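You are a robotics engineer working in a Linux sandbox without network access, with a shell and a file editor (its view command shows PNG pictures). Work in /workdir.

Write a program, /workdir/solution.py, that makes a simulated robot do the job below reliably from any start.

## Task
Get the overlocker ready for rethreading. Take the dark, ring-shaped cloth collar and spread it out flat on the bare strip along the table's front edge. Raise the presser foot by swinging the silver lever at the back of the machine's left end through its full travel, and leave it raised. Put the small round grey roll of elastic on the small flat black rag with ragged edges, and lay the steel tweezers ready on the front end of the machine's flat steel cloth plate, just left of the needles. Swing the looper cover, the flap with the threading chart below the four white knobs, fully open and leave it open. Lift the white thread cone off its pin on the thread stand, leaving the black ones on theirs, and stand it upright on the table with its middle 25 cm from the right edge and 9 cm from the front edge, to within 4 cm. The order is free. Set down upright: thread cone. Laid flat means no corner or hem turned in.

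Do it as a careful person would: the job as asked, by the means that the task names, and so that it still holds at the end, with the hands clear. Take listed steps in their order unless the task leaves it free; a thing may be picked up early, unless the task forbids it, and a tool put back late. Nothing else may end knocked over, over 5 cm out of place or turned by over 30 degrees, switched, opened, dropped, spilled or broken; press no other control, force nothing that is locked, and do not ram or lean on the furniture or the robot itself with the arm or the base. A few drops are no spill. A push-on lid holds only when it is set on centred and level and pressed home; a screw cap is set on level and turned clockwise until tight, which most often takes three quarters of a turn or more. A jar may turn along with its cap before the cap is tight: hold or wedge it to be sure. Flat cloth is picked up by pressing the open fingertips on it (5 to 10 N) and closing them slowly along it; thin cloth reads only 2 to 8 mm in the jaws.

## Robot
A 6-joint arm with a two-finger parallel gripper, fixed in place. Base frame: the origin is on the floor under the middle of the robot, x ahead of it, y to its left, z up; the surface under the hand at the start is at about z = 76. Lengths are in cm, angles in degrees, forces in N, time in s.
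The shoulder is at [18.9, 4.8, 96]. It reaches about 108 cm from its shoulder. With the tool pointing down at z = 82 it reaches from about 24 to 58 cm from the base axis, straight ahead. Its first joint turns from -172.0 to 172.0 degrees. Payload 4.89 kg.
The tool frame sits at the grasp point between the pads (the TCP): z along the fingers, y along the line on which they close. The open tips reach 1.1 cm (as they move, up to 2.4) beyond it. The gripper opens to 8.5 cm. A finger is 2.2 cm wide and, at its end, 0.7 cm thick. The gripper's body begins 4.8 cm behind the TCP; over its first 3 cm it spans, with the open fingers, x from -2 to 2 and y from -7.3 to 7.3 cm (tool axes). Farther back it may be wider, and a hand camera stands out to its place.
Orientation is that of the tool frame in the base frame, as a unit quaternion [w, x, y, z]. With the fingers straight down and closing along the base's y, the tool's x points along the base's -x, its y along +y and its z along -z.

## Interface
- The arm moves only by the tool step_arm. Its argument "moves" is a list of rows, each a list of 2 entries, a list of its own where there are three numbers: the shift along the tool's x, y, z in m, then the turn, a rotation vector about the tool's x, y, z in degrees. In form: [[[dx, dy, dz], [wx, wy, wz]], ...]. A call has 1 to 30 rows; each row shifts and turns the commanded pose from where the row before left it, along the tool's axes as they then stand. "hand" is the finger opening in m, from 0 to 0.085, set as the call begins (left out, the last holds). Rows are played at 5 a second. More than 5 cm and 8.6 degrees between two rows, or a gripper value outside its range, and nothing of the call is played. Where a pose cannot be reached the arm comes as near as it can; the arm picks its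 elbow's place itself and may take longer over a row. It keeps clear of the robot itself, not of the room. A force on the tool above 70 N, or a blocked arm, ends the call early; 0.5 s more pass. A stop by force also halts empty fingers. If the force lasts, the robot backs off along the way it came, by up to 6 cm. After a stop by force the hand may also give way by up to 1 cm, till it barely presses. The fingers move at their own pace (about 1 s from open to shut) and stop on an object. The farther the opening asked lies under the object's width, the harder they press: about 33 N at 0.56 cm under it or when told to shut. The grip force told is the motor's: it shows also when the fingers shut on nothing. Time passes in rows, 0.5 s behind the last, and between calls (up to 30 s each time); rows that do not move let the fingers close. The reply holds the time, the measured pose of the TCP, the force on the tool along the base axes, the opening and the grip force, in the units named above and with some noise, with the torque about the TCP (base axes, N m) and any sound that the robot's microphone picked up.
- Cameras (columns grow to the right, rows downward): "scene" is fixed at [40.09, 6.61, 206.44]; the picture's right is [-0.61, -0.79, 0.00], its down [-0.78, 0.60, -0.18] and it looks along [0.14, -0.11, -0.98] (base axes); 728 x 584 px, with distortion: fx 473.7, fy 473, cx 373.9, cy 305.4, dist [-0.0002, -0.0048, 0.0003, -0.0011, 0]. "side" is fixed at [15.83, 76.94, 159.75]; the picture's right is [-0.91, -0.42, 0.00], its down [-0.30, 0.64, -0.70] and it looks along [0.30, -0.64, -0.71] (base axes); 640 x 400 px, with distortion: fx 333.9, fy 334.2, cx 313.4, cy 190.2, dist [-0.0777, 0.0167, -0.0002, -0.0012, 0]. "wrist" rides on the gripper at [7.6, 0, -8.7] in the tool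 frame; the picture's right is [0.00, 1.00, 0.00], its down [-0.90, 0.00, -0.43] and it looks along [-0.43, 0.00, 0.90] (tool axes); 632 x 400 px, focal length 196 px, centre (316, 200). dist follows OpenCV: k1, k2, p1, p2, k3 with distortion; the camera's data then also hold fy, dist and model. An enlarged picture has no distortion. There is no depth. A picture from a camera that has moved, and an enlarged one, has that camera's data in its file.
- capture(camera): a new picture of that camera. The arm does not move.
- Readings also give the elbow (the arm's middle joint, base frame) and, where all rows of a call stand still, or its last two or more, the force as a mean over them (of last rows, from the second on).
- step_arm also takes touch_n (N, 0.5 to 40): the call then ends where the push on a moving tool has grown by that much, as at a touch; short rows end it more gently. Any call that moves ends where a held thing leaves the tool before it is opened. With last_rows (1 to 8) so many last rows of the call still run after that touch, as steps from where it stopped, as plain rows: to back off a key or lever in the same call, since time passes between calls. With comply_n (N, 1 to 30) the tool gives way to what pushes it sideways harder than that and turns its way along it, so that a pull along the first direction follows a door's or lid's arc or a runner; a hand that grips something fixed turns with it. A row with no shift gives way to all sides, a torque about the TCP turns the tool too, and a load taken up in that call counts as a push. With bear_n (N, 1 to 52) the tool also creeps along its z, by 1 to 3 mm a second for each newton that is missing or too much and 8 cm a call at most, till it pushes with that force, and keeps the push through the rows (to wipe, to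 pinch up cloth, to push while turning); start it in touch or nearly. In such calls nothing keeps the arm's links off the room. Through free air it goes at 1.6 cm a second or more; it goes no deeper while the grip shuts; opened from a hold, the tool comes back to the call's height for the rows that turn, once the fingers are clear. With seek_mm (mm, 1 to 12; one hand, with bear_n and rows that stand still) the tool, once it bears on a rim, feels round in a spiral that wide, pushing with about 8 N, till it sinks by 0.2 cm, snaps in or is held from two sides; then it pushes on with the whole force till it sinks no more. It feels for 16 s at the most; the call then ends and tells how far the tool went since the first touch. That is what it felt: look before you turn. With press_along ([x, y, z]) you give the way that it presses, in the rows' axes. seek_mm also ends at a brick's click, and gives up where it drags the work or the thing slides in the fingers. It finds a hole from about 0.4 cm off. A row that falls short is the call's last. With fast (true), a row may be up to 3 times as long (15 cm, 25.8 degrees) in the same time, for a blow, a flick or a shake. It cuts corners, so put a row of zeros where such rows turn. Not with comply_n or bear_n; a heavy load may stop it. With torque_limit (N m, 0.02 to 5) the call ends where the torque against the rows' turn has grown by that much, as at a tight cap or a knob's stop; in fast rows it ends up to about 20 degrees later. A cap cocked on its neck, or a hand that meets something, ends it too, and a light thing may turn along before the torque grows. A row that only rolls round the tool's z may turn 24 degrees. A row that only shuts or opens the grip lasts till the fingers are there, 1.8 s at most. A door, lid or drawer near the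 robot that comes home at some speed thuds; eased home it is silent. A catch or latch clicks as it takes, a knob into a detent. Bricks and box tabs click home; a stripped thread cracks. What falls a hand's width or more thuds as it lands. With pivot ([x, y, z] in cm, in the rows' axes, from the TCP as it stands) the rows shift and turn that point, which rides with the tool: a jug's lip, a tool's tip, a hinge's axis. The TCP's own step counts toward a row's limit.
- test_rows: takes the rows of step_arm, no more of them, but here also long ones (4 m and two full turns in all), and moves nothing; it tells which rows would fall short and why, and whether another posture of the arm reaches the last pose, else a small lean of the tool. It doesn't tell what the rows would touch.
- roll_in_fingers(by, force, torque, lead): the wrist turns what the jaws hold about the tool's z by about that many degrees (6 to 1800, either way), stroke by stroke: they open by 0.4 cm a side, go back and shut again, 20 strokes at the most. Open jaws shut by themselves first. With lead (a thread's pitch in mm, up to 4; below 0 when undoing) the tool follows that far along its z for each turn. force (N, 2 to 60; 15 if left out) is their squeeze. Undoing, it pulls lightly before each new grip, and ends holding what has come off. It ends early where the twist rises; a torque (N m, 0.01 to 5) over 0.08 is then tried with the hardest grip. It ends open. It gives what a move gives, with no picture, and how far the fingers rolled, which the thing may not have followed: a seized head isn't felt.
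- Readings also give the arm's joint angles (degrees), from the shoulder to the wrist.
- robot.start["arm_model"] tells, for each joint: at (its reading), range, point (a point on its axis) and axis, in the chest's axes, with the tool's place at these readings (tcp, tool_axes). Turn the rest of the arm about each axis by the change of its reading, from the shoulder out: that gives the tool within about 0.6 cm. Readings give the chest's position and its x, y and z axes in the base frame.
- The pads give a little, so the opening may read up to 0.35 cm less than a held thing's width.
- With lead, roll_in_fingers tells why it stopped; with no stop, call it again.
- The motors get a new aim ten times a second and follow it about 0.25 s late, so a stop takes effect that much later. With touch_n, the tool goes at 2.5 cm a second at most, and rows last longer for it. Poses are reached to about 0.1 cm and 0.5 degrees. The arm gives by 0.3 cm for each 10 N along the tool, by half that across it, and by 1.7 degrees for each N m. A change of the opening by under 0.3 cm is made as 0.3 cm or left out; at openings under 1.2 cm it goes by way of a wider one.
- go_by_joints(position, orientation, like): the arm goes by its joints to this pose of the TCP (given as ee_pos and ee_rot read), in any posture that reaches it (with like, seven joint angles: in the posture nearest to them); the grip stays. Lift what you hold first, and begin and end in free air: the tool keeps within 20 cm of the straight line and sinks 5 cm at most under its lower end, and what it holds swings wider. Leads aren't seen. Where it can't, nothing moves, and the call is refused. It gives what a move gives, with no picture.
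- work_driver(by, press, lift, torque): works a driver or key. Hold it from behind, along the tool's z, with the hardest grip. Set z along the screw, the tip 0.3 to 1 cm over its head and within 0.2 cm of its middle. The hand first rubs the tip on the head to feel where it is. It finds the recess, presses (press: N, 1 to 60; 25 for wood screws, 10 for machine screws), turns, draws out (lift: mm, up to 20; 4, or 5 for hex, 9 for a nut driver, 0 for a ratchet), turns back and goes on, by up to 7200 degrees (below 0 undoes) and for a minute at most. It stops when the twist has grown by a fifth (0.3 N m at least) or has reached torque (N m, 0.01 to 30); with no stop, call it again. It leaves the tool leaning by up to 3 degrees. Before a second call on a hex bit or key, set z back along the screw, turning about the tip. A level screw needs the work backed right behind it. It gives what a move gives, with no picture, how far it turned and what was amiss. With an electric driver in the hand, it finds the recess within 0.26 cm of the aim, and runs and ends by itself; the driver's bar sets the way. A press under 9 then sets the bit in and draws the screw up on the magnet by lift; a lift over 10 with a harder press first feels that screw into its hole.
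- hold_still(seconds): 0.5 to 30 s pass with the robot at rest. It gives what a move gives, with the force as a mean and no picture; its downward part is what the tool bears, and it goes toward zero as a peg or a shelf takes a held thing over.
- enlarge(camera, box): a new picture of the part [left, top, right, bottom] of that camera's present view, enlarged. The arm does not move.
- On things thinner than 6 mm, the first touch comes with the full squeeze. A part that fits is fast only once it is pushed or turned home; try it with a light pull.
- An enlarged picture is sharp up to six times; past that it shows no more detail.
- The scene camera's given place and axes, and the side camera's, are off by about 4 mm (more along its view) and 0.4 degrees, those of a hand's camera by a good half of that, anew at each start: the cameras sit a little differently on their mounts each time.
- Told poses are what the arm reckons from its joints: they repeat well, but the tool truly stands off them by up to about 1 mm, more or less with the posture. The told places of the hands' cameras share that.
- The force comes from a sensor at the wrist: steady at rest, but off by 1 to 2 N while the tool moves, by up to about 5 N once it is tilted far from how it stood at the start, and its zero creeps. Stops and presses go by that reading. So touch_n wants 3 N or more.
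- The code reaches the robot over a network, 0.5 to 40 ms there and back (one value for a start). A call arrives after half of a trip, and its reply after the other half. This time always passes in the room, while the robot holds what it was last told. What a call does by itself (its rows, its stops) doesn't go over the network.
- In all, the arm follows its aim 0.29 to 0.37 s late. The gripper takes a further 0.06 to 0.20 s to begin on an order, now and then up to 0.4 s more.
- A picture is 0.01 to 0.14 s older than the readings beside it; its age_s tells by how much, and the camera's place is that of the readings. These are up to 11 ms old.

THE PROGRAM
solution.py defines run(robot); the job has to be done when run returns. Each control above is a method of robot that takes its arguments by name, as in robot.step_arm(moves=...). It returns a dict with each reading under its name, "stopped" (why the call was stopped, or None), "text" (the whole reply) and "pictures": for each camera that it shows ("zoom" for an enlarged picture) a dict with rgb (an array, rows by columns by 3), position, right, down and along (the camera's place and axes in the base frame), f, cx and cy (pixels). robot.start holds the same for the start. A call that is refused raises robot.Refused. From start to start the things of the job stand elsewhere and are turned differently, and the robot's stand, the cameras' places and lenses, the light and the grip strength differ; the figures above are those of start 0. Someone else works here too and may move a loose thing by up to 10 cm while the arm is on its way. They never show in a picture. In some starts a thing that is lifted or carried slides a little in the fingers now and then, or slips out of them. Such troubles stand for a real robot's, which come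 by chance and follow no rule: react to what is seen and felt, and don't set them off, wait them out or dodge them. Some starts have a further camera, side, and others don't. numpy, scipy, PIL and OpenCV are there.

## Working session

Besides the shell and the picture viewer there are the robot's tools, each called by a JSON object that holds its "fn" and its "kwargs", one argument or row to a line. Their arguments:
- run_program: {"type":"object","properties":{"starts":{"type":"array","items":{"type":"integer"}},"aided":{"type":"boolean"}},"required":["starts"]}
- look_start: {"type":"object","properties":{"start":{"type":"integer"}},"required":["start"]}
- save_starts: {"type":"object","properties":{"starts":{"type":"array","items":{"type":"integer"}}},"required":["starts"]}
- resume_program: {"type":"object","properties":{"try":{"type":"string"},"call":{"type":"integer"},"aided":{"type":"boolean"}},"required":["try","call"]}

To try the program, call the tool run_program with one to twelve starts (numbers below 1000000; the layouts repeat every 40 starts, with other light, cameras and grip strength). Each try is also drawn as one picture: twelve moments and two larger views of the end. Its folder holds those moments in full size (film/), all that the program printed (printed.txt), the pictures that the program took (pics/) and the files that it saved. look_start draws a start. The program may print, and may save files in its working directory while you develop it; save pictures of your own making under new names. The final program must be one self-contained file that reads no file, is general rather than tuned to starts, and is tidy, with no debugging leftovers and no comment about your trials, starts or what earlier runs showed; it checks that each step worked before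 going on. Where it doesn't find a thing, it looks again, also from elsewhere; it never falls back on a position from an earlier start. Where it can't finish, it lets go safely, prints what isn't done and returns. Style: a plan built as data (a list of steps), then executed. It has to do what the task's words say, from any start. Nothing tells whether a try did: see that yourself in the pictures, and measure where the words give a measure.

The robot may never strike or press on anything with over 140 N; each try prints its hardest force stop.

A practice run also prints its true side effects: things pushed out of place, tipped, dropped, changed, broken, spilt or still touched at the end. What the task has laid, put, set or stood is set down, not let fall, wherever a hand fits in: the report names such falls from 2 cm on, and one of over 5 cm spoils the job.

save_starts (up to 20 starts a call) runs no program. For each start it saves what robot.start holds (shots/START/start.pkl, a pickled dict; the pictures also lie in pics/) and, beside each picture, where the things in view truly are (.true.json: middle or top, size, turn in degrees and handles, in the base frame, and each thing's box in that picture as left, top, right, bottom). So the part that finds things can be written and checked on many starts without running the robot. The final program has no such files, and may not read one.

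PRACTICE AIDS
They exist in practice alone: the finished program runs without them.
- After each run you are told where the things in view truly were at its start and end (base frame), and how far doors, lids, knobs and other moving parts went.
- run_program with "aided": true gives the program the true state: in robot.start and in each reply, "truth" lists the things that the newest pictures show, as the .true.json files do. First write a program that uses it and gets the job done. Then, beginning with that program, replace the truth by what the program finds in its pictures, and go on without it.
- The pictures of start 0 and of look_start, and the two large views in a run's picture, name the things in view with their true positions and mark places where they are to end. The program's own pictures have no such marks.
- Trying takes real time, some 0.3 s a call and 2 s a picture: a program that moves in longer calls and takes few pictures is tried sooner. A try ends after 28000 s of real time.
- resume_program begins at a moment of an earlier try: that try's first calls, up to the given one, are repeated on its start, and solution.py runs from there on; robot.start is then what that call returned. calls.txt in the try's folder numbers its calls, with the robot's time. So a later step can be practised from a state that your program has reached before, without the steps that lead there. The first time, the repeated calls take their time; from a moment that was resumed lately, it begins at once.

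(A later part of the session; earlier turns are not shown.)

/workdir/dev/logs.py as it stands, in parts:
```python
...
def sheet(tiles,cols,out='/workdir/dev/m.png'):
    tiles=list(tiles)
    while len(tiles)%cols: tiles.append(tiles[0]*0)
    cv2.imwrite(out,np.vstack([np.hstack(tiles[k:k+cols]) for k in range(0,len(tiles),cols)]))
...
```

```bash
cd /workdir; cat dev/src/20_view.py; cat dev/devlog.py dev/build.sh dev/vw.py
```

```text
# ---------------------------------------------------------------------------------------------- pictures

class View:
    """A picture with its camera's place and axes in a frame."""

    def __init__(self, picture, frame, offset=(0.0, 0.0, 0.0), lowest=np.inf):
        axes = np.array([picture["right"], picture["down"], picture["along"]], float)
        self.eye = frame.from_base(np.asarray(picture["position"], float) + np.asarray(offset) @ axes)
        self.axes = axes @ frame.axes
        self.focal = vec(picture["f"], picture.get("fy", picture["f"]))
        self.centre = vec(picture["cx"], picture["cy"])
        self.distortion = picture.get("dist")
        self.lowest = lowest
        self.rgb = np.asarray(picture["rgb"], np.float32)
        self.tone = np.log(self.rgb.mean(2) + 10)

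    def sample(self, points, image=None):
        """What the picture (its log brightness by default) shows at points; NaN where they are out of view."""
        local = (np.asarray(points, float) - self.eye) @ self.axes.T
        depth = np.maximum(local[..., 2], 1e-3)
        x, y = local[..., 0] / depth, local[..., 1] / depth
        hidden = ~(y <= self.lowest)
        if self.distortion is not None:
            k1, k2, p1, p2, k3 = self.distortion
            r = x * x + y * y
            gain = 1 + k1 * r + k2 * r * r + k3 * r ** 3
            hidden |= r > 2
            x, y = (x * gain + 2 * p1 * x * y + p2 * (r + 2 * x * x),
                    y * gain + p1 * (r + 2 * y * y) + 2 * p2 * x * y)
        u, v = (np.where(hidden, -9, c + f * w) for c, f, w in zip(self.centre, self.focal, (x, y)))
        image = self.tone if image is None else image
        return ndimage.map_coordinates(image, [v.ravel(), u.ravel()], order=1, cval=np.nan).reshape(u.shape)

    def ray(self, u, v):
        return unit(np.append((vec(u, v) - self.centre) / self.focal, 1) @ self.axes)

    def at_height(self, u, v, z):
        ray = self.ray(u, v)
        return self.eye + ray * (z - self.eye[2]) / ray[2]


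def crossing(eyes, rays):
    """The point nearest to some rays."""
    across = [np.eye(3) - np.outer(ray, ray) for ray in rays]
    return np.linalg.solve(sum(across), sum(m @ eye for m, eye in zip(across, eyes)))


def camera_offset(picture):
    """How far the wrist camera stands off its told place (right, down, along), from the open fingertips."""
    gap_depth, edge_depth, edge_slope = 12.3, 11.7, 0.158
    xs, ys = np.arange(-0.5, 0.5, 0.001), np.arange(0.02, 0.36, 0.001)
    u, v = np.meshgrid(picture["cx"] + picture["f"] * xs, picture["cy"] + picture["f"] * ys)
    grey = ndimage.map_coordinates(picture["rgb"].mean(2), [v, u], order=1, mode="nearest")
    dark = cv2.morphologyEx((grey < 0.65 * np.median(grey[:100])).astype(np.uint8), cv2.MORPH_OPEN, np.ones((15, 15)))
    inner, top = [], []
    for side in (1, -1):
        finger = dark[:, ::side][:, :300]
        row = np.argmax(finger.sum(1) > 30)
        columns = np.flatnonzero(finger[row:row + 140].sum(0) > 10)
        if not len(columns):
            return None
        inner.append(xs[::side][columns[-1]])
        top.append(ys[row])
    depth = FULL_OPENING / (inner[1] - inner[0])
    along = gap_depth - depth
    offset = vec(-np.mean(inner) * depth, edge_slope * edge_depth - np.mean(top) * (edge_depth - along), along)
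    return offset if abs(top[0] - top[1]) < 0.015 and np.all(np.abs(offset) < [1.0, 1.0, 1.8]) else None


def find_table(view):
    """The table's azimuth and the distances of its front and right edge in a view; None for an edge not seen."""
    step = 0.25
    points = grid((30, -10), 80, 120, step, 0)
    tone = cv2.GaussianBlur(view.sample(points, np.log(view.rgb.min(2) + 8)), (0, 0), 1.2)
    gx, gy = (np.nan_to_num(g) / step for g in np.gradient(tone))
    strength = np.hypot(gx, gy)
    edge = strength > 0.15
    points, weight, facing = points[edge], np.minimum(strength[edge], 0.5), np.degrees(np.arctan2(gy, gx))[edge]
    bins = np.arange(-130, 130, 0.1)
    places = bins[:-1] + 0.05

    def longest_edge(azimuth, allowed, among=True):
        chosen = (np.cos(np.radians(facing - azimuth)) > 0.97) & among
        lengths = np.histogram(points[chosen] @ heading(azimuth), bins, weights=weight[chosen])[0]
        lengths = ndimage.gaussian_filter1d(lengths, 3) * allowed * step * step / 0.05
        return lengths.max(), azimuth, places[lengths.argmax()]

    near = (places > 8) & (places < 45)
    azimuth = max(longest_edge(a, near) for a in np.arange(-80.0, 80.0))[1]
    length, azimuth, front = max(longest_edge(azimuth + a, near) for a in np.arange(-1, 1, 0.05))
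    depth = points @ heading(azimuth) - front
    side_length, _, right = longest_edge(azimuth + 90, places < -10, (depth > 1) & (depth < 45))
    return azimuth, front if length > 30 else None, right if side_length > 18 else None


def find_knobs(view):
    """The rays to the brass dots of the four knobs, from right to left, or None."""
    rgb = cv2.GaussianBlur(view.rgb, (0, 0), 1.0)
    warmth = np.log((rgb[..., 0] + 10) / (rgb[..., 2] + 10))
    warmth = cv2.morphologyEx(warmth, cv2.MORPH_TOPHAT, disc(25))
    count, _, stats, centres = cv2.connectedComponentsWithStats((warmth > 0.3).astype(np.uint8))
    pixels = [centres[i] for i in range(1, count) if 12 < stats[i, 4] < 400 and stats[i, 2:4].max() < 28]
    places = np.array([view.at_height(*pixel, KNOB_HEIGHT) for pixel in pixels])
    rows = []
    for first in places:
        for last in places:
            if last[1] - first[1] > 7 and abs(np.linalg.norm(last - first) - 3 * KNOB_PITCH) < 0.8:
                misses = np.linalg.norm(np.linspace(first, last, 4)[:, None] - places, axis=2)
                rows.append((misses.min(1).max(), tuple(misses.argmin(1))))
    if not rows or min(rows)[0] > 0.25:
        return None
    return [view.ray(*pixels[i]) for i in min(rows)[1]]


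def dark_patches(view, points, level=0.45):
    """Masks of the dark patches among a grid of points, the largest first."""
    grey = view.sample(points, view.rgb.mean(2))
    if np.isnan(grey).all():
        return []
    labels, count = ndimage.label(grey < level * np.nanpercentile(grey, 75))
    sizes = np.bincount(labels.ravel())[1:]
    return [labels == i + 1 for i in np.argsort(-sizes)[:min(count, 6)]]


def is_cut_off(mask, view, points):
    """Whether a patch runs out of the grid or out of the view."""
    seen = ndimage.binary_erosion(~np.isnan(view.sample(points)), iterations=2)
    return bool((mask & ~seen).any())


def find_rag(view, centre, half):
    """The middle of a small black patch that lies free on the table, or None."""
    step = 0.2
    points = grid(centre, half, 1.5 * half, step, 0.2)
    for mask in dark_patches(view, points):
        whole = ndimage.binary_fill_holes(cv2.morphologyEx(mask.astype(np.uint8), cv2.MORPH_CLOSE, disc(5)))
        inside = ndimage.distance_transform_edt(whole) * step
        solid = (whole.sum() - mask.sum()) * step ** 2 < 22
        if 60 < whole.sum() * step ** 2 < 220 and inside.max() > 3 and solid and not is_cut_off(mask, view, points):
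            return points[inside > 0.8 * inside.max()].mean(0) * [1, 1, 0]
    return None


def find_roll(view, centre, half, floor=0.0):
    """The place of the roll, known by its rim and the pale ring on its top, or None."""
    spokes = heading(np.arange(0.0, 360.0, 15.0))

    def likeness(places):
        hub, ring, top, beyond = (view.sample(places[..., None, :] + spokes * r) for r in (1.15, 1.5, 1.82, 2.5))
        pale = np.clip(ring - np.maximum(hub, top), -0.1, 0.12) / 0.12
        rim = np.clip(np.abs(beyond - top), 0, 0.25) / 0.25
        return np.nan_to_num(pale * rim, nan=-0.3).mean(-1)

    points = grid(centre, half, 1.5 * half, 0.15, floor + ROLL_HEIGHT)
    guess = points[peak(likeness(points) * is_open_table(points))]
    place, score = polish(lambda v: likeness(vec(*v, guess[2])), guess[:2], [0.1, 0.1])
    return vec(*place, floor) if score > 0.4 else None


def fit_tweezers(marks, points, step, azimuths):
    """How well the tweezers' shape fits what stands out on a grid of points, and their x, y and azimuth then."""
    size, length = len(marks), round(TWEEZERS_LENGTH / step)
    guesses = []
    for azimuth in azimuths:
        spin = cv2.getRotationMatrix2D((size // 2, size // 2), -azimuth, 1)
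        band = cv2.blur(cv2.warpAffine(marks.astype(np.float32), spin, (size, size)), (7, 1))
        ridge = band - np.minimum(np.roll(band, 13, 1), np.roll(band, -13, 1))
        part = cv2.blur(ridge, (1, length // 5))
        parts = np.array([np.roll(part, k * (length // 5), 0) for k in range(-3, 4)])
        score = (parts[1:-1].mean(0) + parts[1:-1].min(0) - np.abs(parts[0]) / 2 - np.abs(parts[-1]) / 2) / 2
        i, j = peak(score)
        column, row = cv2.invertAffineTransform(spin) @ vec(j, i, 1)
        guesses.append((score[i, j], points[0, 0, 0] + row * step, points[0, 0, 1] + column * step, azimuth))

    stations = np.linspace(-0.485, 0.485, 40)[:, None] * TWEEZERS_LENGTH
    spread = np.interp(stations, [-6.85, -3.0, 5.4], [0.52, 0.55, 0.1])

    def likeness(pose):
        middle, along, across = vec(*pose[:2], 0), heading(pose[2]), heading(pose[2] + 90)

        def marked(ahead, aside):
            index = (middle + ahead * along + aside * across - points[0, 0])[:, :2] / step
            return ndimage.map_coordinates(marks, index.T, order=1)

        blades = np.mean([marked(stations, side * spread + nudge) for side in (1, -1) for nudge in (-0.1, 0.1)])
        flanks = np.mean([marked(stations, side * (spread + 0.6)) for side in (1, -1)])
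        ends = np.mean([marked(stations[k] * np.linspace(1.04, 1.2, 8)[:, None], side * spread[k])
                        for k in (0, -1) for side in (1, -1)])
        return blades - 0.6 * flanks - 0.25 * ends

    ridge_score, x, y, azimuth = max(guesses)
    fits = [polish(likeness, [x, y, azimuth + flip], [0.3, 0.3, 2]) for flip in (0, 180)]
    return max((ridge_score + score, *pose) for pose, score in fits)


def find_tweezers(view, centre, half, floor=0.0, azimuths=np.arange(0.0, 180.0, 2.0)):
    """The middle of the tweezers and the direction from there to their heel, or None.

    They show dark, but on the table a blade that lies flat may also glare in the lamp's light.
    """
    step = 0.1
    points = grid(centre, 1.5 * half, 1.5 * half, step, floor + TWEEZERS_HEIGHT / 2)
    tone = view.sample(points)
    seen = ~np.isnan(tone) & (is_open_table(points) | (floor > 0))
    tone = cv2.GaussianBlur(tone[tuple(ndimage.distance_transform_edt(~seen, return_indices=True)[1])], (0, 0), 0.7)
    dark = np.clip(cv2.morphologyEx(tone, cv2.MORPH_BLACKHAT, disc(2.2 / step)) - 0.04, 0, 0.25) / 0.25
    glare = np.clip(tone - cv2.medianBlur((40 * tone).astype(np.uint8), 25) / 40 - 0.05, 0, 0.08) / 0.08
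    looks = [dark] if floor else [dark, np.maximum(dark, glare)]
    score, x, y, azimuth = max(fit_tweezers(marks * seen, points, step, azimuths) for marks in looks)
    return (vec(x, y, floor), heading(azimuth)) if score > 0.75 else None


def cone_sampler(view, feet, axis):
    """A function that reads a view round a cone, by height, radius and angles from its side that faces the camera."""
    feet = np.asarray(feet, float)[..., None, :]
    toward = view.eye - feet
    toward = toward - (toward @ axis)[..., None] * axis
    toward /= np.linalg.norm(toward, axis=-1, keepdims=True)
    aside = np.cross(axis, toward)

    def tone(height, radius, angles):
        height, radius, a = (np.asarray(value)[..., None] for value in (height, radius, np.radians(angles)))
        return view.sample(feet + axis * height + radius * (toward * np.cos(a) + aside * np.sin(a)))

    return tone


def contrast(bright, dark, full=0.9):
    return np.nan_to_num(np.clip((bright - dark) / full, -1 / 3, 1)).mean(-1)


def cone_likeness(view, feet, axis=UP):
    """How well a pale cone with a black foot ring fits a view, for places of its foot.

    Seen from below, the ring's outline is its far edge.
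    """
    tone = cone_sampler(view, feet, axis)
    front, sides = np.linspace(-65, 65, 7), vec(-90, 90)
    ring = tone(0.3, CONE_RADIUS, front)
    edge = CONE_RADIUS * np.sign((view.eye - feet) @ axis)[..., None]
    body = np.min([tone(h, 2.1, front / 2) for h in (2.5, 4.0, 5.5)], axis=0)
    return (contrast(tone(1.0, 2.2, front), ring) + contrast(tone(-0.35, edge, front), tone(0.3, edge, front))
            + contrast(tone(0.2, CONE_RADIUS + 0.3, sides), tone(0.25, CONE_RADIUS, sides * 0.75))
            + contrast(body, ring)) / 4


def find_cone(views, centre, half, heights):
    """The foot of the upright pale cone as seen in some views, or None. A single view has to show it plainly."""
    def likeness(feet):
        return np.min([cone_likeness(view, feet) for view in views], axis=0)

    feet = np.array([grid(centre, half, half, 0.3, z) for z in heights])
    foot, score = polish(lambda v: np.mean([cone_likeness(view, v) for view in views]), feet[peak(likeness(feet))],
                         [0.2, 0.2, 0.1])
    return foot if likeness(foot) > (0.6 if len(views) > 1 else 0.77) else None


def find_lying_cone(view, centre, half):
    """The middle of a pale cone that lies on the table and the direction from there to its black tip, or None."""
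    front, sides = vec(-40, 0, 40), vec(-90, 90)
    heights, radii = np.repeat([2.0, 5.0, 8.0, 11.0], 2), np.repeat([2.2, 2.05, 1.95, 1.8], 2)

    def likeness(middles, azimuth):
        axis = heading(azimuth) - 0.04 * UP
        feet = middles - axis * CONE_HEIGHT / 2
        tone = cone_sampler(view, feet, axis)
        body, tip = tone(heights, radii, np.tile(sides / 5, 4)), CONE_HEIGHT - 0.25
        pale = body.min(-1, keepdims=True)
        ends = contrast(pale, tone(0.3, CONE_RADIUS, front)) * contrast(pale, tone(tip, 1.0, front))
        outline = cone_likeness(view, feet, axis) + contrast(tone(tip, 1.3, sides), tone(tip, 0.75, sides)) / 2
        flanks = contrast(body, tone(heights, radii + 0.2, np.tile(sides, 4)), 0.15)
        return np.maximum(ends, 0) * np.maximum(flanks, 0) * (1 + outline) / 2.5

    points = grid(centre, half, 1.5 * half, 0.35, 2.0)
    turn, *cell = peak(np.array([likeness(points, azimuth) for azimuth in range(0, 360, 6)]))
    pose, score = polish(lambda v: likeness(vec(*v[:2], 2.0), v[2]), [*points[tuple(cell)][:2], 6 * turn],
                         [0.2, 0.2, 2])
    return (vec(*pose[:2], 2.0), heading(pose[2])) if score > 0.45 else None


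def clutter(view, points):
    """How much there is to see, other than bare table, at some points."""
    middle = points.reshape(-1, 3).mean(0)
    bare = np.nanpercentile(view.sample(grid(middle, 4, 4, 0.2, 0)), 75)
    return float(np.nan_to_num(np.clip(bare - view.sample(points) - 0.15, 0, 0.3) / 0.3, nan=0.5).mean())


def finger_marks(place, closing, opening):
    """Points of the table that the two fingertips would come down on."""
    aside, out = np.meshgrid(np.linspace(-1.4, 1.4, 15), np.linspace(0, 1.0, 6) + opening / 2)
    return np.array([place + side * out[..., None] * closing + aside[..., None] * np.cross(UP, closing)
                     for side in (1, -1)])


def find_draped_band(view):
    """Where a band of dark cloth crosses the front end of the cloth plate, or None."""
    step = 0.05
    points = grid((PLATE_FRONT + 0.9, PLATE_MIDDLE[1] - 0.5), 0.2, 6.5, step, PLATE_HEIGHT + 0.1)
    grey = view.sample(points, view.rgb.mean(2)).mean(0)
    labels, count = ndimage.label(grey < 0.5 * np.nanpercentile(grey, 75))
    for label in range(1, count + 1):
        band = points[len(points) // 2, labels == label]
        if len(band) * step > 1.2:
            return band[min(len(band) // 2, round(1.5 / step))]
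    return None


def fit_flat_collar(mask, points):
    """How well the collar's flat shape can be laid on a mask, and its origin and axes then, mirrored if face down."""
    def features(image):
        gx, gy = np.gradient(cv2.GaussianBlur(image, (0, 0), 1.2))
        return np.dstack([0.16 * image, gx, gy])

    step, border, half = 3 * Collar.STEP, 20, 40
    padded = np.pad(mask.astype(np.float32), 3 * border)
    seen = features(cv2.resize(padded, None, fx=1 / 3, fy=1 / 3, interpolation=cv2.INTER_AREA))
    fits = []
    for axes in (turn_about(UP, azimuth) * [1, face, 1] for face in (1, -1) for azimuth in range(0, 360, 6)):
        outlines = [np.round(16 * (line @ axes[1::-1, :2].T / step + half)) for line in (COLLAR_HEM, COLLAR_HOLE)]
        shape = np.zeros((2 * half + 1,) * 2, np.uint8)
        cv2.fillPoly(shape, [outline.astype(np.int32) for outline in outlines], 1, shift=4)
        score = cv2.matchTemplate(seen, features(shape.astype(np.float32)), cv2.TM_CCORR)
        origin = points[0, 0, :2] + (vec(*peak(score)) + half - border + 1 / 3) * step
        fits.append((float(score.max()), vec(*origin, 0), axes))
    return max(fits, key=lambda fit: fit[0])


class Collar:
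    """The collar as seen from above, held against its flat shape."""
    STEP = 0.1

    def __init__(self, mask, points):
        whole = ndimage.binary_fill_holes(mask)
        self.area, self.spread = mask.sum() * self.STEP ** 2, whole.sum() * self.STEP ** 2
        self.middle = points[mask].mean(0) * [1, 1, 0]
        contour = max(cv2.findContours(whole.astype(np.uint8), cv2.RETR_EXTERNAL, cv2.CHAIN_APPROX_NONE)[0], key=len)
        self.rim = resampled(smoothed(points[contour[:, 0, 1], contour[:, 0, 0]] * [1, 1, 0], 2), self.STEP)
        self.normals = outward_normals(self.rim, 12)
        self.fit, self.origin, self.axes = fit_flat_collar(mask, points)
        hem = smoothed(resampled(COLLAR_HEM, 0.4), 2) @ self.axes[:, :2].T + self.origin

        # The dent is where the rim falls shortest of the flat hem, the kink where it bends most sharply.
        bare = ndimage.map_coordinates(whole, (hem - points[0, 0])[:, :2].T / self.STEP, order=0) == 0
        gaps = np.linalg.norm(hem[:, None] - self.rim, axis=2).min(1) * bare
        worst = smoothed(gaps, 2).argmax()
        self.dent, self.flaw_normal = gaps[worst], outward_normals(hem, 3)[worst]
        offsets = self.rim - hem[worst]
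        aside = np.linalg.norm(np.cross(offsets, self.flaw_normal), axis=1)
        self.flaw_place = self.rim[(np.linalg.norm(offsets, axis=1) + aside).argmin()]
        bends = np.linalg.norm(self.rim - 2 * smoothed(self.rim, 7) + smoothed(self.rim, 10), axis=1)
        bends *= np.linalg.norm(self.rim - hem[0], axis=1) > 3
        self.kink = bends.max()
        if self.dent < 0.8 and self.kink > 0.05:
            self.flaw_place, self.flaw_normal = self.rim[bends.argmax()], self.normals[bends.argmax()]

    def unevenness(self):
        """Under 1 for a collar that lies flat with no corner or hem turned in."""
        return max((1 - self.area / COLLAR_AREA) / 0.028, (1 - self.spread / COLLAR_SPREAD) / 0.03,
                   self.dent / 0.75, self.kink / 0.052)

    def hem_toward(self, direction, origin, preference=0.0):
        """The point of the rim that lies in a direction from an origin, and the way out of the cloth there."""
        outward = self.rim - origin
        outward /= np.linalg.norm(outward, axis=1, keepdims=True) + 1e-9
        best = np.argmax(outward @ direction + preference)
        return self.rim[best], unit(outward[best] + self.normals[best])


def find_collar(view, centre, half, table):
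    """The dark cloth of the collar's size nearest to a place, and whether it runs out of the view; or None.

    Where it touches the dark beyond the table's edge or a cloth behind the strip, a narrower area parts it from them.
    """
    points = grid(centre, half, 1.3 * half, Collar.STEP, 0.4)
    depth, along, _ = np.moveaxis(table.from_base(points), -1, 0)
    found = []
    for margin, back in ((1.5, np.inf), (3.5, STRIP_DEPTH - 1)):
        within = (depth > margin) & (depth < back) & (along < TABLE_WIDTH - margin)
        for mask in dark_patches(view, np.where(within[..., None], points, np.nan)):
            thick = ndimage.distance_transform_edt(mask).max() * Collar.STEP > 1
            if thick and 25 < mask.sum() * Collar.STEP ** 2 < 1.15 * COLLAR_AREA:
                cut_off = is_cut_off(mask, view, points)
                distance = np.linalg.norm(points[mask].mean(0) - centre)
                found.append((distance + 15 * cut_off + 2 * margin, mask, cut_off))
    if not found:
        return None
    _, mask, cut_off = min(found, key=lambda patch: patch[0])
    return Collar(mask, points), cut_off


# dev logging
import pickle as _pk, functools as _ft, time as _tm, traceback as _tb
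np.set_printoptions(precision=2,suppress=True,linewidth=200)
def note(*a): open('log.txt','a').write(' '.join(str(x) for x in a)+'\n')
_H={}
def _wrap(name):
    f=globals()[name]
    def g(*a,**k):
        r=f(*a,**k); s=r
        if name=='find_collar' and r is not None: c=r[0]; s='area %.1f spread %.1f fit %.0f dent %.2f kink %.3f U %.2f mid %s cut %s'%(c.area,c.spread,c.fit,c.dent,c.kink,c.unevenness(),c.middle,r[1])
        if name=='find_knobs': s=r is not None
        note('   ',name,'#%d'%_H.get('n',0),s); return r
    globals()[name]=g
for _n in 'camera_offset find_table find_knobs find_rag find_roll find_tweezers find_cone find_lying_cone grip_lying_cone find_draped_band find_collar cone_in_hand pick_tweezers cover_is_ajar smooth_out lay_out_again'.split(): _wrap(_n)
_zoom=Hand.zoom
def _z(self,*a,**k):
    v=_zoom(self,*a,**k); _H['n']=_H.get('n',0)+1
    w=View.__new__(View); w.__dict__.update(v.__dict__); d=dict(v.__dict__); d['rgb']=cv2.imencode('.jpg',v.rgb[...,::-1].astype(np.uint8),[1,95])[1]; d['tone']=None
    with open('views.pkl','ab') as f: _pk.dump((_H['n'],d,a,self.place,self.axes,self.frame.origin,self.frame.azimuth),f)
    return v
Hand.zoom=_z
_play=Hand.play
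def _p(self,rows,opening=None,**o):
    try: return _play(self,rows,opening,**o)
    finally:
        R=self.reading; note('      play',len(rows),opening,{k:v for k,v in o.items() if k!='press_along'} or '',self.place,'F',R['force'],'op',R['opening'],'t',R['clock'],(R['stopped'] or '')[:70])
Hand.play=_p
def _c(step):
    def act(job): note('STEP',step.goal); step.act(job)
    def check(job): r=step.check(job); note('CHECK',step.goal,r); return r
    return step._replace(act=act,check=check)
PLAN=[_c(s) for s in PLAN]; SURVEY=_c(SURVEY)
#!/bin/bash
cd /workdir/dev; cat src/*.py "$@" > /workdir/solution.py; python -c "import ast;ast.parse(open('/workdir/solution.py').read())"; python -m pyflakes /workdir/solution.py 2>/dev/null | head
from vis import *
import pickle
from logs import sheet,dirs
def views(d):
    out={}
    with open(f'/workdir/runs/{d}/views.pkl','rb') as f:
        while True:
            try: n,dd,a,p,R,o,az=pickle.load(f)
            except Exception: return out
            v=View.__new__(View); v.__dict__.update(dd); v.rgb=np.ascontiguousarray(cv2.imdecode(dd["rgb"],1)[...,::-1].astype(np.float32)); v.tone=np.log(v.rgb.mean(2)+10); v.args=a; v.place=p; v.tool=R; out[n]=v
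def top(v,c,half,z=0.4,size=200,gamma=0.55,txt=''):
    P=grid(c,half,half,2*half/(size-1),z); im=np.dstack([np.nan_to_num(v.sample(P,v.rgb[...,k])) for k in (2,1,0)]); im=(255*(im/255)**gamma).astype(np.uint8).copy()
    cv2.putText(im,txt,(2,12),0,0.4,(200,0,0),1); return im
def pic(v,w=470,txt=''):
    im=v.rgb[...,::-1].astype(np.uint8); h=int(w*400/632); s=min(w/im.shape[1],h/im.shape[0]); im=cv2.resize(im,None,fx=s,fy=s,interpolation=cv2.INTER_AREA); o=np.zeros((h,w,3),np.uint8); o[:im.shape[0],:im.shape[1]]=im[:h,:w]
    cv2.putText(o,txt,(2,12),0,0.45,(0,0,255),1); return o
def logged(d,name):
    return [(int(l.split('#')[1].split()[0]),l.split(None,2)[2].strip()) for l in open(f'/workdir/runs/{d}/log.txt') if l.strip().startswith(name+' #')]
```

```bash
cd /workdir; for s in 412 406 439; do echo == $s; cat runs/048_start$s/printed.txt | cut -c1-250; ls runs/048_start$s; ls runs/048_start$s/pics | wc -l; done; cat runs/048_start412/calls.txt | head -50; cat runs/048_start414/printed.txt | sort | uniq -c
```

```text
== 412
find the table and the machine: Trouble('a pose was out of reach')
find the table and the machine: Trouble('a pose was out of reach')
find the table and the machine: Trouble('a pose was out of reach')
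Not done: put the roll of elastic on the rag; spread the collar flat on the front strip; lay the tweezers on the cloth plate; raise the presser foot; open the looper cover; stand the white cone on the table
calls.txt
film
film.png
pics
printed.txt
solution.py
24
== 406
lay the tweezers on the cloth plate: Trouble('no tweezers to be seen on the table')
lay the tweezers on the cloth plate: Trouble('no tweezers to be seen on the table')
lay the tweezers on the cloth plate: Trouble('no tweezers to be seen on the table')
lay the tweezers on the cloth plate: Trouble('no tweezers to be seen on the table')
lay the tweezers on the cloth plate: Trouble('no tweezers to be seen on the table')
lay the tweezers on the cloth plate: Trouble('the fingers found no room beside the tweezers')
lay the tweezers on the cloth plate: Trouble('stopped in row 2: the held thing left the tool; the commanded pose is now the measured one')
lay the tweezers on the cloth plate: Trouble('stopped in row 2: the held thing left the tool; the commanded pose is now the measured one')
lay the tweezers on the cloth plate: Trouble('stopped in row 2: the held thing left the tool; the commanded pose is now the measured one')
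lay the tweezers on the cloth plate: Trouble('stopped in row 2: the held thing left the tool; the commanded pose is now the measured one')
lay the tweezers on the cloth plate: Knock('stopped in row 12: the force on the tool passed its limit at 70 N (the readings are from after the stop); the commanded pose is now the measured one')
Not done: lay the tweezers on the cloth plate
calls.txt
film
film.png
pics
printed.txt
solution.py
166
== 439
lay the tweezers on the cloth plate: Trouble('no tweezers to be seen on the table')
lay the tweezers on the cloth plate: Trouble('no tweezers to be seen on the table')
lay the tweezers on the cloth plate: Trouble('no tweezers to be seen on the table')
lay the tweezers on the cloth plate: Trouble('no tweezers to be seen on the table')
lay the tweezers on the cloth plate: Trouble('no tweezers to be seen on the table')
lay the tweezers on the cloth plate: Trouble('stopped in row 2: the held thing left the tool; the commanded pose is now the measured one')
lay the tweezers on the cloth plate: Knock('stopped in row 12: the force on the tool passed its limit at 70 N (the readings are from after the stop); the commanded pose is now the measured one')
lay the tweezers on the cloth plate: Trouble('stopped in row 2: the held thing left the tool; the commanded pose is now the measured one')
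lay the tweezers on the cloth plate: Trouble('stopped in row 2: the held thing left the tool; the commanded pose is now the measured one')
lay the tweezers on the cloth plate: Knock('stopped in row 12: the force on the tool passed its limit at 70 N (the readings are from after the stop); the commanded pose is now the measured one')
Not done: lay the tweezers on the cloth plate
calls.txt
film
film.png
pics
printed.txt
solution.py
152
1 1.9 s step_arm
2 6.2 s step_arm
3 6.2 s enlarge
4 8.7 s step_arm
5 8.7 s enlarge
6 11.8 s step_arm
7 11.8 s enlarge
8 14.1 s step_arm
9 15.2 s step_arm
10 16.4 s step_arm
11 16.4 s test_rows
12 16.4 s test_rows
13 16.5 s test_rows
14 17.8 s step_arm
15 20.7 s step_arm
16 20.7 s enlarge
17 23.2 s step_arm
18 23.2 s enlarge
19 26.3 s step_arm
20 26.4 s enlarge
21 28.6 s step_arm
22 29.6 s step_arm
23 30.9 s step_arm
24 30.9 s test_rows
25 30.9 s test_rows
26 30.9 s test_rows
27 32.3 s step_arm
28 35.2 s step_arm
29 35.2 s enlarge
30 37.7 s step_arm
31 37.8 s enlarge
32 40.8 s step_arm
33 40.9 s enlarge
34 43.1 s step_arm
35 44.1 s step_arm
36 45.4 s step_arm
37 45.4 s test_rows
38 45.4 s test_rows
39 45.5 s test_rows
      1 All done.
      1 spread the collar flat on the front strip: Trouble('the fingers closed to 0.08 cm, which is not the thing')
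     23 spread the collar flat on the front strip: Trouble('there was nothing under the fingers to pinch')
```

View /workdir/runs/048_start412/film.png

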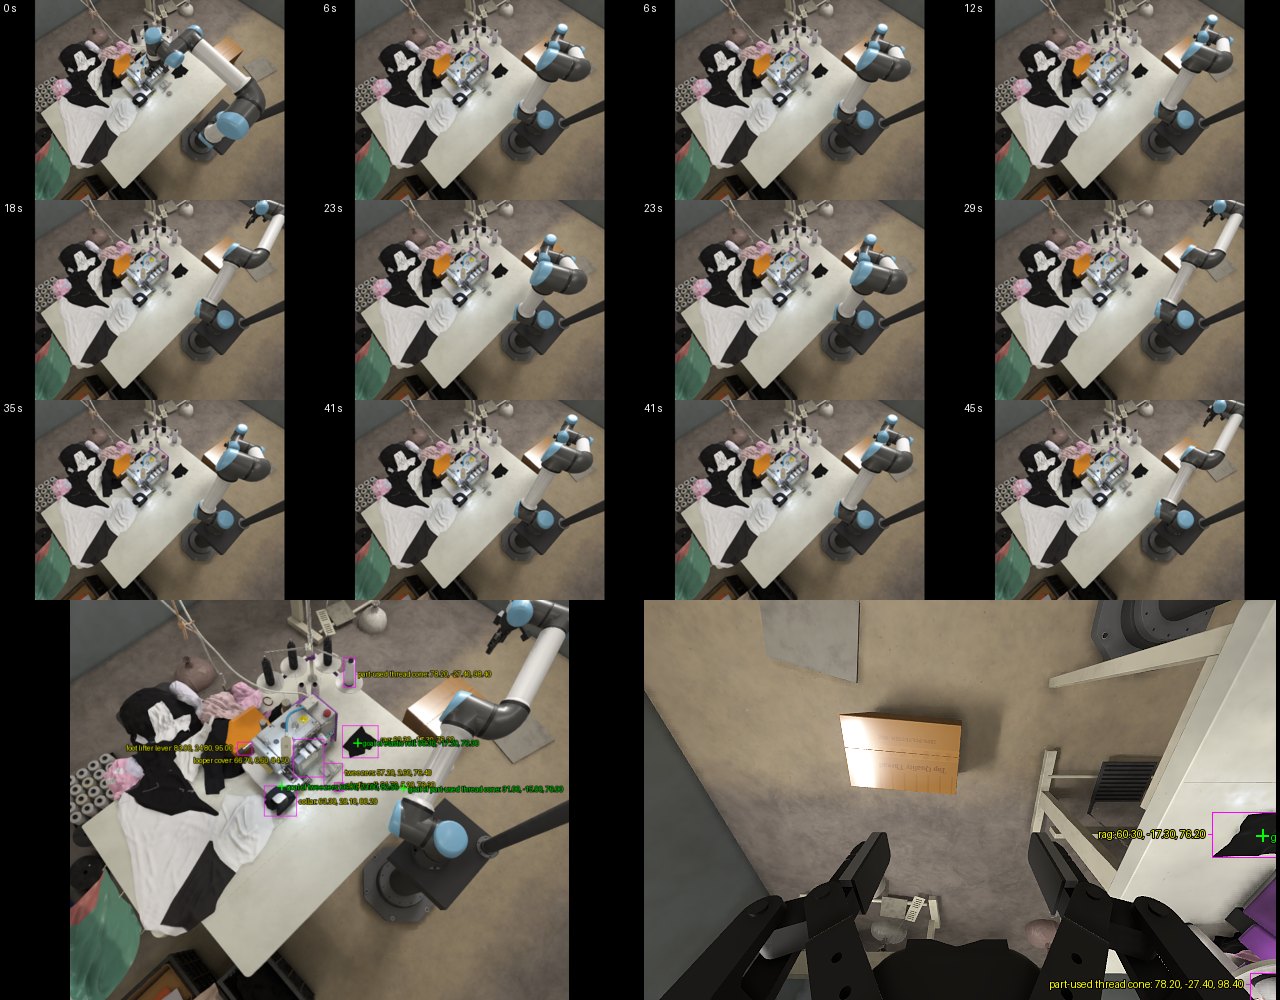

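{"fn": "save_starts", "kwargs": {
  "starts": [412,406,439,414,452,492,532,572,460,500,540,580]
}}

```text
shots/412: start.pkl, pics/000_scene.true.json, pics/000_wrist.true.json, pics/000_side.true.json
shots/406: start.pkl, pics/000_scene.true.json, pics/000_wrist.true.json, pics/000_side.true.json
shots/439: start.pkl, pics/000_scene.true.json, pics/000_wrist.true.json, pics/000_side.true.json
shots/414: start.pkl, pics/000_scene.true.json, pics/000_wrist.true.json, pics/000_side.true.json
shots/452: start.pkl, pics/000_scene.true.json, pics/000_wrist.true.json, pics/000_side.true.json
shots/492: start.pkl, pics/000_scene.true.json, pics/000_wrist.true.json, pics/000_side.true.json
shots/532: start.pkl, pics/000_scene.true.json, pics/000_wrist.true.json, pics/000_side.true.json
shots/572: start.pkl, pics/000_scene.true.json, pics/000_wrist.true.json, pics/000_side.true.json
shots/460: start.pkl, pics/000_scene.true.json, pics/000_wrist.true.json, pics/000_side.true.json
shots/500: start.pkl, pics/000_scene.true.json, pics/000_wrist.true.json, pics/000_side.true.json
shots/540: start.pkl, pics/000_scene.true.json, pics/000_wrist.true.json, pics/000_side.true.json
shots/580: start.pkl, pics/000_scene.true.json, pics/000_wrist.true.json, pics/000_side.true.json
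```

View /workdir/runs/048_start406/film.png

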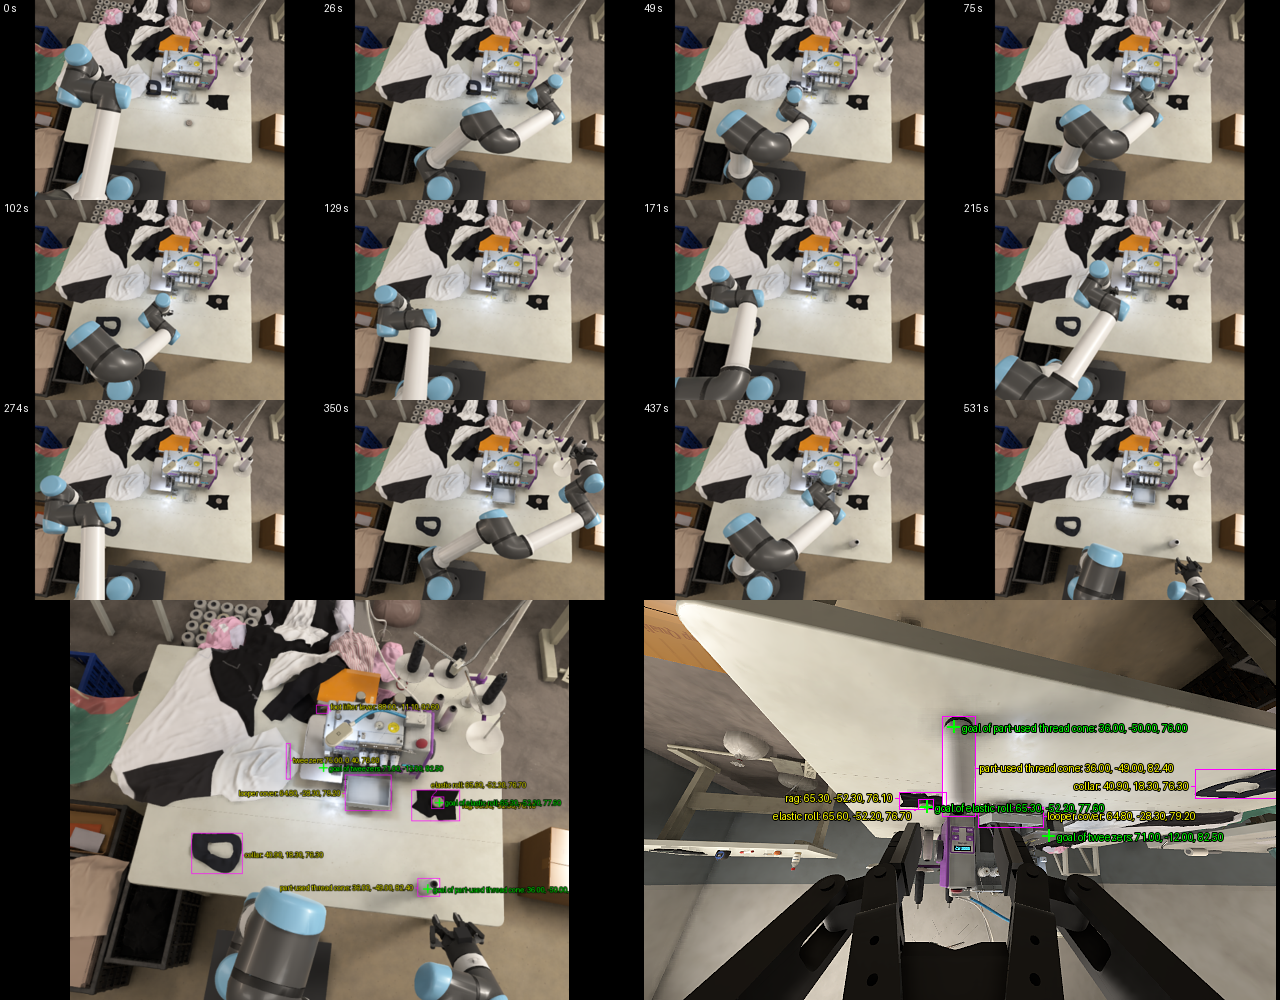

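```bash
cd /workdir; ls shots; cat dev/t_table.py; cat dev/vis.py; cat dev/logs.py
```

```text
0
1
10
11
12
13
14
15
16
17
18
19
2
20
21
22
23
24
25
26
27
28
29
3
30
31
32
33
34
35
36
37
38
39
4
406
412
414
439
452
460
492
5
500
532
540
572
580
6
7
8
9
from common import *
import time
from scipy.ndimage import gaussian_filter1d
def project(c,P):
    d=np.asarray(P,float)-c['position']; z=np.maximum(d@c['along'],1e-3); x=d@c['right']/z; y=d@c['down']/z
    if 'dist' in c:
        k1,k2,p1,p2,k3=c['dist']; r=x*x+y*y; g=1+k1*r+k2*r*r+k3*r**3
        x,y=x*g+2*p1*x*y+p2*(r+2*x*x), y*g+p1*(r+2*y*y)+2*p2*x*y
    return np.stack([c['cx']+c['f']*x,c['cy']+c.get('fy',c['f'])*y],-1)
def find_table(pic,z=76):
    res=0.25
    X,Y=np.meshgrid(np.arange(-50,110,res),np.arange(-130,110,res),indexing='ij')
    uv=project(pic,np.dstack([X,Y,np.full(X.shape,z)])).astype(np.float32)
    im=cv2.remap(pic['rgb'].astype(np.float32),uv,None,cv2.INTER_LINEAR,borderValue=(np.nan,)*3)
    g=cv2.GaussianBlur(np.log(im.min(2)+8),(0,0),1.2)
    gx,gy=[np.nan_to_num(v)/res for v in np.gradient(g)]
    mag=np.hypot(gx,gy); on=mag>0.15
    pts=np.c_[X[on],Y[on]]; ang=np.arctan2(gy[on],gx[on]); w=np.minimum(mag[on],0.5)
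    def profile(a,keep=True):
        s=(np.cos(ang-a)>0.97)&keep
        h=np.histogram(pts[s]@[np.cos(a),np.sin(a)],np.arange(-130,130,0.1),weights=w[s])[0]
        return gaussian_filter1d(h,3)*res*res/0.1/0.5
    at=np.arange(-130,130,0.1)[:-1]+0.05
    near=(at>8)&(at<45)
    def best(angles): return max(((h:=profile(a)*near).max(),a,at[h.argmax()]) for a in angles)
    s,a,front=best(np.radians(np.arange(-80,80,1.0))); s,a,front=best(a+np.radians(np.arange(-1,1,0.05)))
    depth=pts@[np.cos(a),np.sin(a)]-front
    h=profile(a+np.pi/2,(depth>1)&(depth<45))*(at<-10); right=at[h.argmax()]
    h2=h*(abs(at-right)>2)
    return a,front,right,s,h.max(),h2.max()
if __name__=='__main__':
  for i in range(40):
    s,T=load(i); t0=time.time(); a,f,r,s1,s2,s3=find_table(s['pictures']['scene']); A,t=table_pose(T)
    p=Rz(a)@[f+45,r+55,76]; e=to_model(T,p)-[67,-15,76]; p=Rz(a)@[f,r,76]; e2=to_model(T,p)-[22,-70,76]
    print(i,'yaw %.2f'%np.degrees(a-A),'corner',np.round(e2[:2],1),'machine',np.round(e[:2],1),'%.0f %.0f %.0f'%(s1,s2,s3),end=' | ' if i%2==0 else '\n')
  print(time.time()-t0)
import glob
exec(open('/workdir/dev/src/10_head.py').read()+open('/workdir/dev/src/20_view.py').read())
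def mframe(M,t): return Frame(M@np.array([63.72,-24.7,76.])+t,np.degrees(np.arctan2(M[1,0],M[0,0])))
import pickle,glob,cv2,numpy as np,sys
def read(d):
    L=[]
    with open(f'/workdir/runs/{d}/log2.pkl','rb') as f:
        while True:
            try: L.append(pickle.load(f))
            except Exception: return L
def dirs(*ns): return [d.split('/')[-1] for n in ns for d in sorted(glob.glob(f'/workdir/runs/{n}_start*'),key=lambda d:int(d.split('start')[1]))]
def tile(S,nxt=None,txt='',size=200):
    im=(255*(S['im'][:,:,::-1]/255.)**0.5).astype(np.uint8).copy()
    px=lambda p:tuple(int(v) for v in ((np.array(p[:2])-S['o'])/0.1)[::-1])
    for i,c in enumerate(S.get('C',[])): cv2.putText(im,str(i),px(c),0,0.5,(0,255,0),1)
    if nxt and 'q' in nxt: q=np.array(nxt['q']); cv2.arrowedLine(im,px(q),px(q+2*np.array(nxt['n'])),(0,0,255),2,tipLength=0.3); cv2.circle(im,px(q),3,(0,0,255),-1)
    im=cv2.resize(im,(size,size),interpolation=cv2.INTER_AREA); cv2.putText(im,txt,(2,12),0,0.38,(200,0,0),1); return im
def sheet(tiles,cols,out='/workdir/dev/m.png'):
    tiles=list(tiles)
    while len(tiles)%cols: tiles.append(tiles[0]*0)
    cv2.imwrite(out,np.vstack([np.hstack(tiles[k:k+cols]) for k in range(0,len(tiles),cols)]))
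def pairs(*ns):
    for d in dirs(*ns):
        try: L=read(d)
        except FileNotFoundError: continue
        for k in range(1,len(L)): yield L[k-1][1],L[k][0],L[k][1],(d,k)
flat=lambda S:S['err']<1.0 and S['area']>122
```

```bash
cd /workdir/dev; cat > zs.py <<'E'
import sys,glob,cv2,numpy as np
from logs import sheet
d=sys.argv[1]; a,b=int(sys.argv[2]),int(sys.argv[3]); w=int(sys.argv[4]) if len(sys.argv)>4 else 316
fs=sorted(glob.glob(f'/workdir/runs/{d}/pics/*_zoom.png'))
T=[]
for f in fs[a:b]:
    im=cv2.imread(f); h=int(w*400/632); s=min(w/im.shape[1],h/im.shape[0]); im=cv2.resize(im,None,fx=s,fy=s,interpolation=cv2.INTER_AREA); o=np.zeros((h,w,3),np.uint8); o[:im.shape[0],:im.shape[1]]=im[:h,:w]
    cv2.putText(o,f.split('/')[-1][:3],(2,12),0,0.45,(0,0,255),1); T.append(o)
sheet(T,1280//w); print(len(fs))
E
python zs.py 048_start406 8 32; sed -n 1,400p ../runs/048_start406/calls.txt | awk '{printf "%s:%s:%s ", $1,$2,substr($4,1,1)}' | fold -w 200 | head -20
```

```text
80
1:1.3:s 2:3.6:s 3:3.6:e 4:6.5:s 5:8.3:s 6:8.3:e 7:9.2:s 8:9.2:e 9:10.9:s 10:10.9:e 11:13.2:s 12:13.2:e 13:15.1:s 14:15.2:e 15:17.3:s 16:17.3:e 17:19.3:s 18:20.8:s 19:22.9:s 20:23.9:s 21:25.9:s 22:28.4
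:s 23:30.1:s 24:31.5:s 25:33.0:s 26:33.0:e 27:36.0:s 28:37.6:s 29:37.6:e 30:39.3:s 31:41.6:s 32:42.8:s 33:49.1:s 34:51.9:s 35:55.6:s 36:59.5:s 37:60.9:s 38:62.6:s 39:63.6:s 40:65.3:s 41:65.3:e 42:68.8
:s 43:68.8:e 44:71.2:s 45:71.2:e 46:74.6:s 47:76.6:s 48:78.5:s 49:80.5:s 50:82.6:s 51:89.0:s 52:90.6:s 53:93.3:s 54:94.2:s 55:95.8:s 56:97.1:s 57:101.9:s 58:103.4:s 59:105.0:s 60:105.1:e 61:106.5:s 62
:108.4:s 63:108.5:e 64:111.0:s 65:111.0:e 66:114.7:s 67:114.7:e 68:117.3:s 69:117.4:e 70:120.0:s 71:120.0:e 72:122.3:s 73:122.3:e 74:126.3:s 75:126.3:e 76:129.0:s 77:129.0:e 78:130.7:s 79:132.3:s 80:1
32.3:t 81:136.6:s 82:138.0:s 83:141.2:s 84:141.2:e 85:143.8:s 86:143.8:e 87:147.4:s 88:147.5:e 89:150.1:s 90:150.1:e 91:152.8:s 92:152.8:e 93:155.0:s 94:155.0:e 95:159.0:s 96:159.0:e 97:161.6:s 98:161
.6:e 99:163.3:s 100:164.9:s 101:164.9:t 102:169.2:s 103:170.6:s 104:173.8:s 105:173.8:e 106:176.3:s 107:176.3:e 108:180.1:s 109:180.2:e 110:182.8:s 111:182.9:e 112:185.9:s 113:185.9:e 114:188.7:s 115:
188.7:e 116:192.8:s 117:192.8:e 118:195.6:s 119:195.6:e 120:197.7:s 121:199.3:s 122:199.3:t 123:203.6:s 124:205.2:s 125:208.2:s 126:208.2:e 127:210.8:s 128:210.8:e 129:214.9:s 130:214.9:e 131:218.3:s 
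132:218.3:e 133:221.6:s 134:221.6:e 135:224.2:s 136:224.2:e 137:228.4:s 138:228.4:e 139:231.4:s 140:231.4:e 141:233.2:s 142:234.4:s 143:234.5:t 144:238.7:s 145:240.2:s 146:243.2:s 147:243.2:e 148:245.
8:s 149:245.8:e 150:249.7:s 151:249.7:e 152:252.6:s 153:252.6:e 154:255.7:s 155:255.7:e 156:258.5:s 157:258.5:e 158:262.7:s 159:262.7:e 160:265.9:s 161:265.9:e 162:268.1:s 163:269.3:s 164:269.3:t 165:
273.6:s 166:275.0:s 167:276.7:s 168:279.1:s 169:279.1:e 170:284.8:s 171:286.3:s 172:291.7:s 173:292.7:s 174:297.0:s 175:297.8:s 176:300.3:s 177:300.3:e 178:302.6:s 179:304.8:s 180:304.9:e 181:306.5:s 
182:308.3:s 183:309.2:s 184:311.0:s 185:314.5:s 186:317.0:s 187:318.2:s 188:319.5:s 189:321.5:s 190:327.0:s 191:328.8:s 192:329.9:s 193:329.9:e 194:331.8:s 195:333.0:s 196:333.0:e 197:334.5:s 198:334.
5:e 199:334.8:t 200:334.8:t 201:334.8:t 202:336.6:s 203:340.8:s 204:343.1:s 205:350.0:s 206:350.0:e 207:351.8:s 208:353.9:s 209:355.3:s 210:362.0:s 211:362.8:s 212:364.5:s 213:366.9:s 214:367.0:e 215:
368.1:s 216:372.0:s 217:373.8:s 218:375.5:s 219:376.7:s 220:376.7:e 221:379.8:s 222:379.8:e 223:384.0:s 224:384.0:e 225:386.8:s 226:388.4:s 227:388.4:e 228:389.9:s 229:391.9:s 230:391.9:e 231:394.3:s 
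232:394.3:e 233:397.8:s 234:398.8:s 235:399.8:s 236:400.9:s 237:401.9:s 238:403.0:s 239:404.8:s 240:405.7:s 241:406.7:s 242:407.8:s 243:409.4:s 244:409.4:t 245:413.7:s 246:416.6:s 247:417.6:s 248:417.
6:e 249:420.1:s 250:420.1:e 251:423.5:s 252:424.5:s 253:426.2:s 254:427.8:s 255:428.6:s 256:430.2:s 257:432.3:s 258:432.3:t 259:436.6:s 260:439.4:s 261:440.5:s 262:440.5:e 263:442.9:s 264:442.9:e 265:
446.3:s 266:447.4:s 267:448.4:s 268:449.4:s 269:451.1:s 270:451.1:t 271:455.4:s 272:458.2:s 273:459.3:s 274:459.3:e 275:461.4:s 276:461.4:e 277:465.0:s 278:466.0:s 279:466.9:s 280:468.0:s 281:469.6:s 
282:469.6:t 283:473.9:s 284:476.7:s 285:477.8:s 286:477.8:e 287:480.3:s 288:480.3:e 289:483.9:s 290:484.9:s 291:486.0:s 292:487.0:s 293:488.0:s 294:489.0:s 295:490.8:s 296:491.7:s 297:492.6:s 298:493.
6:s 299:495.5:s 300:495.5:t 301:499.7:s 302:502.6:s 303:503.6:s 304:503.6:e 305:506.1:s 306:506.1:e 307:509.6:s 308:510.7:s 309:512.3:s 310:512.3:t 311:516.6:s 312:519.4:s 313:521.7:s 314:524.1:s 315:
524.2:e 316:526.6:s 317:528.9:s 318:528.9:e 319:531.4:s 320:531.4:e 
```

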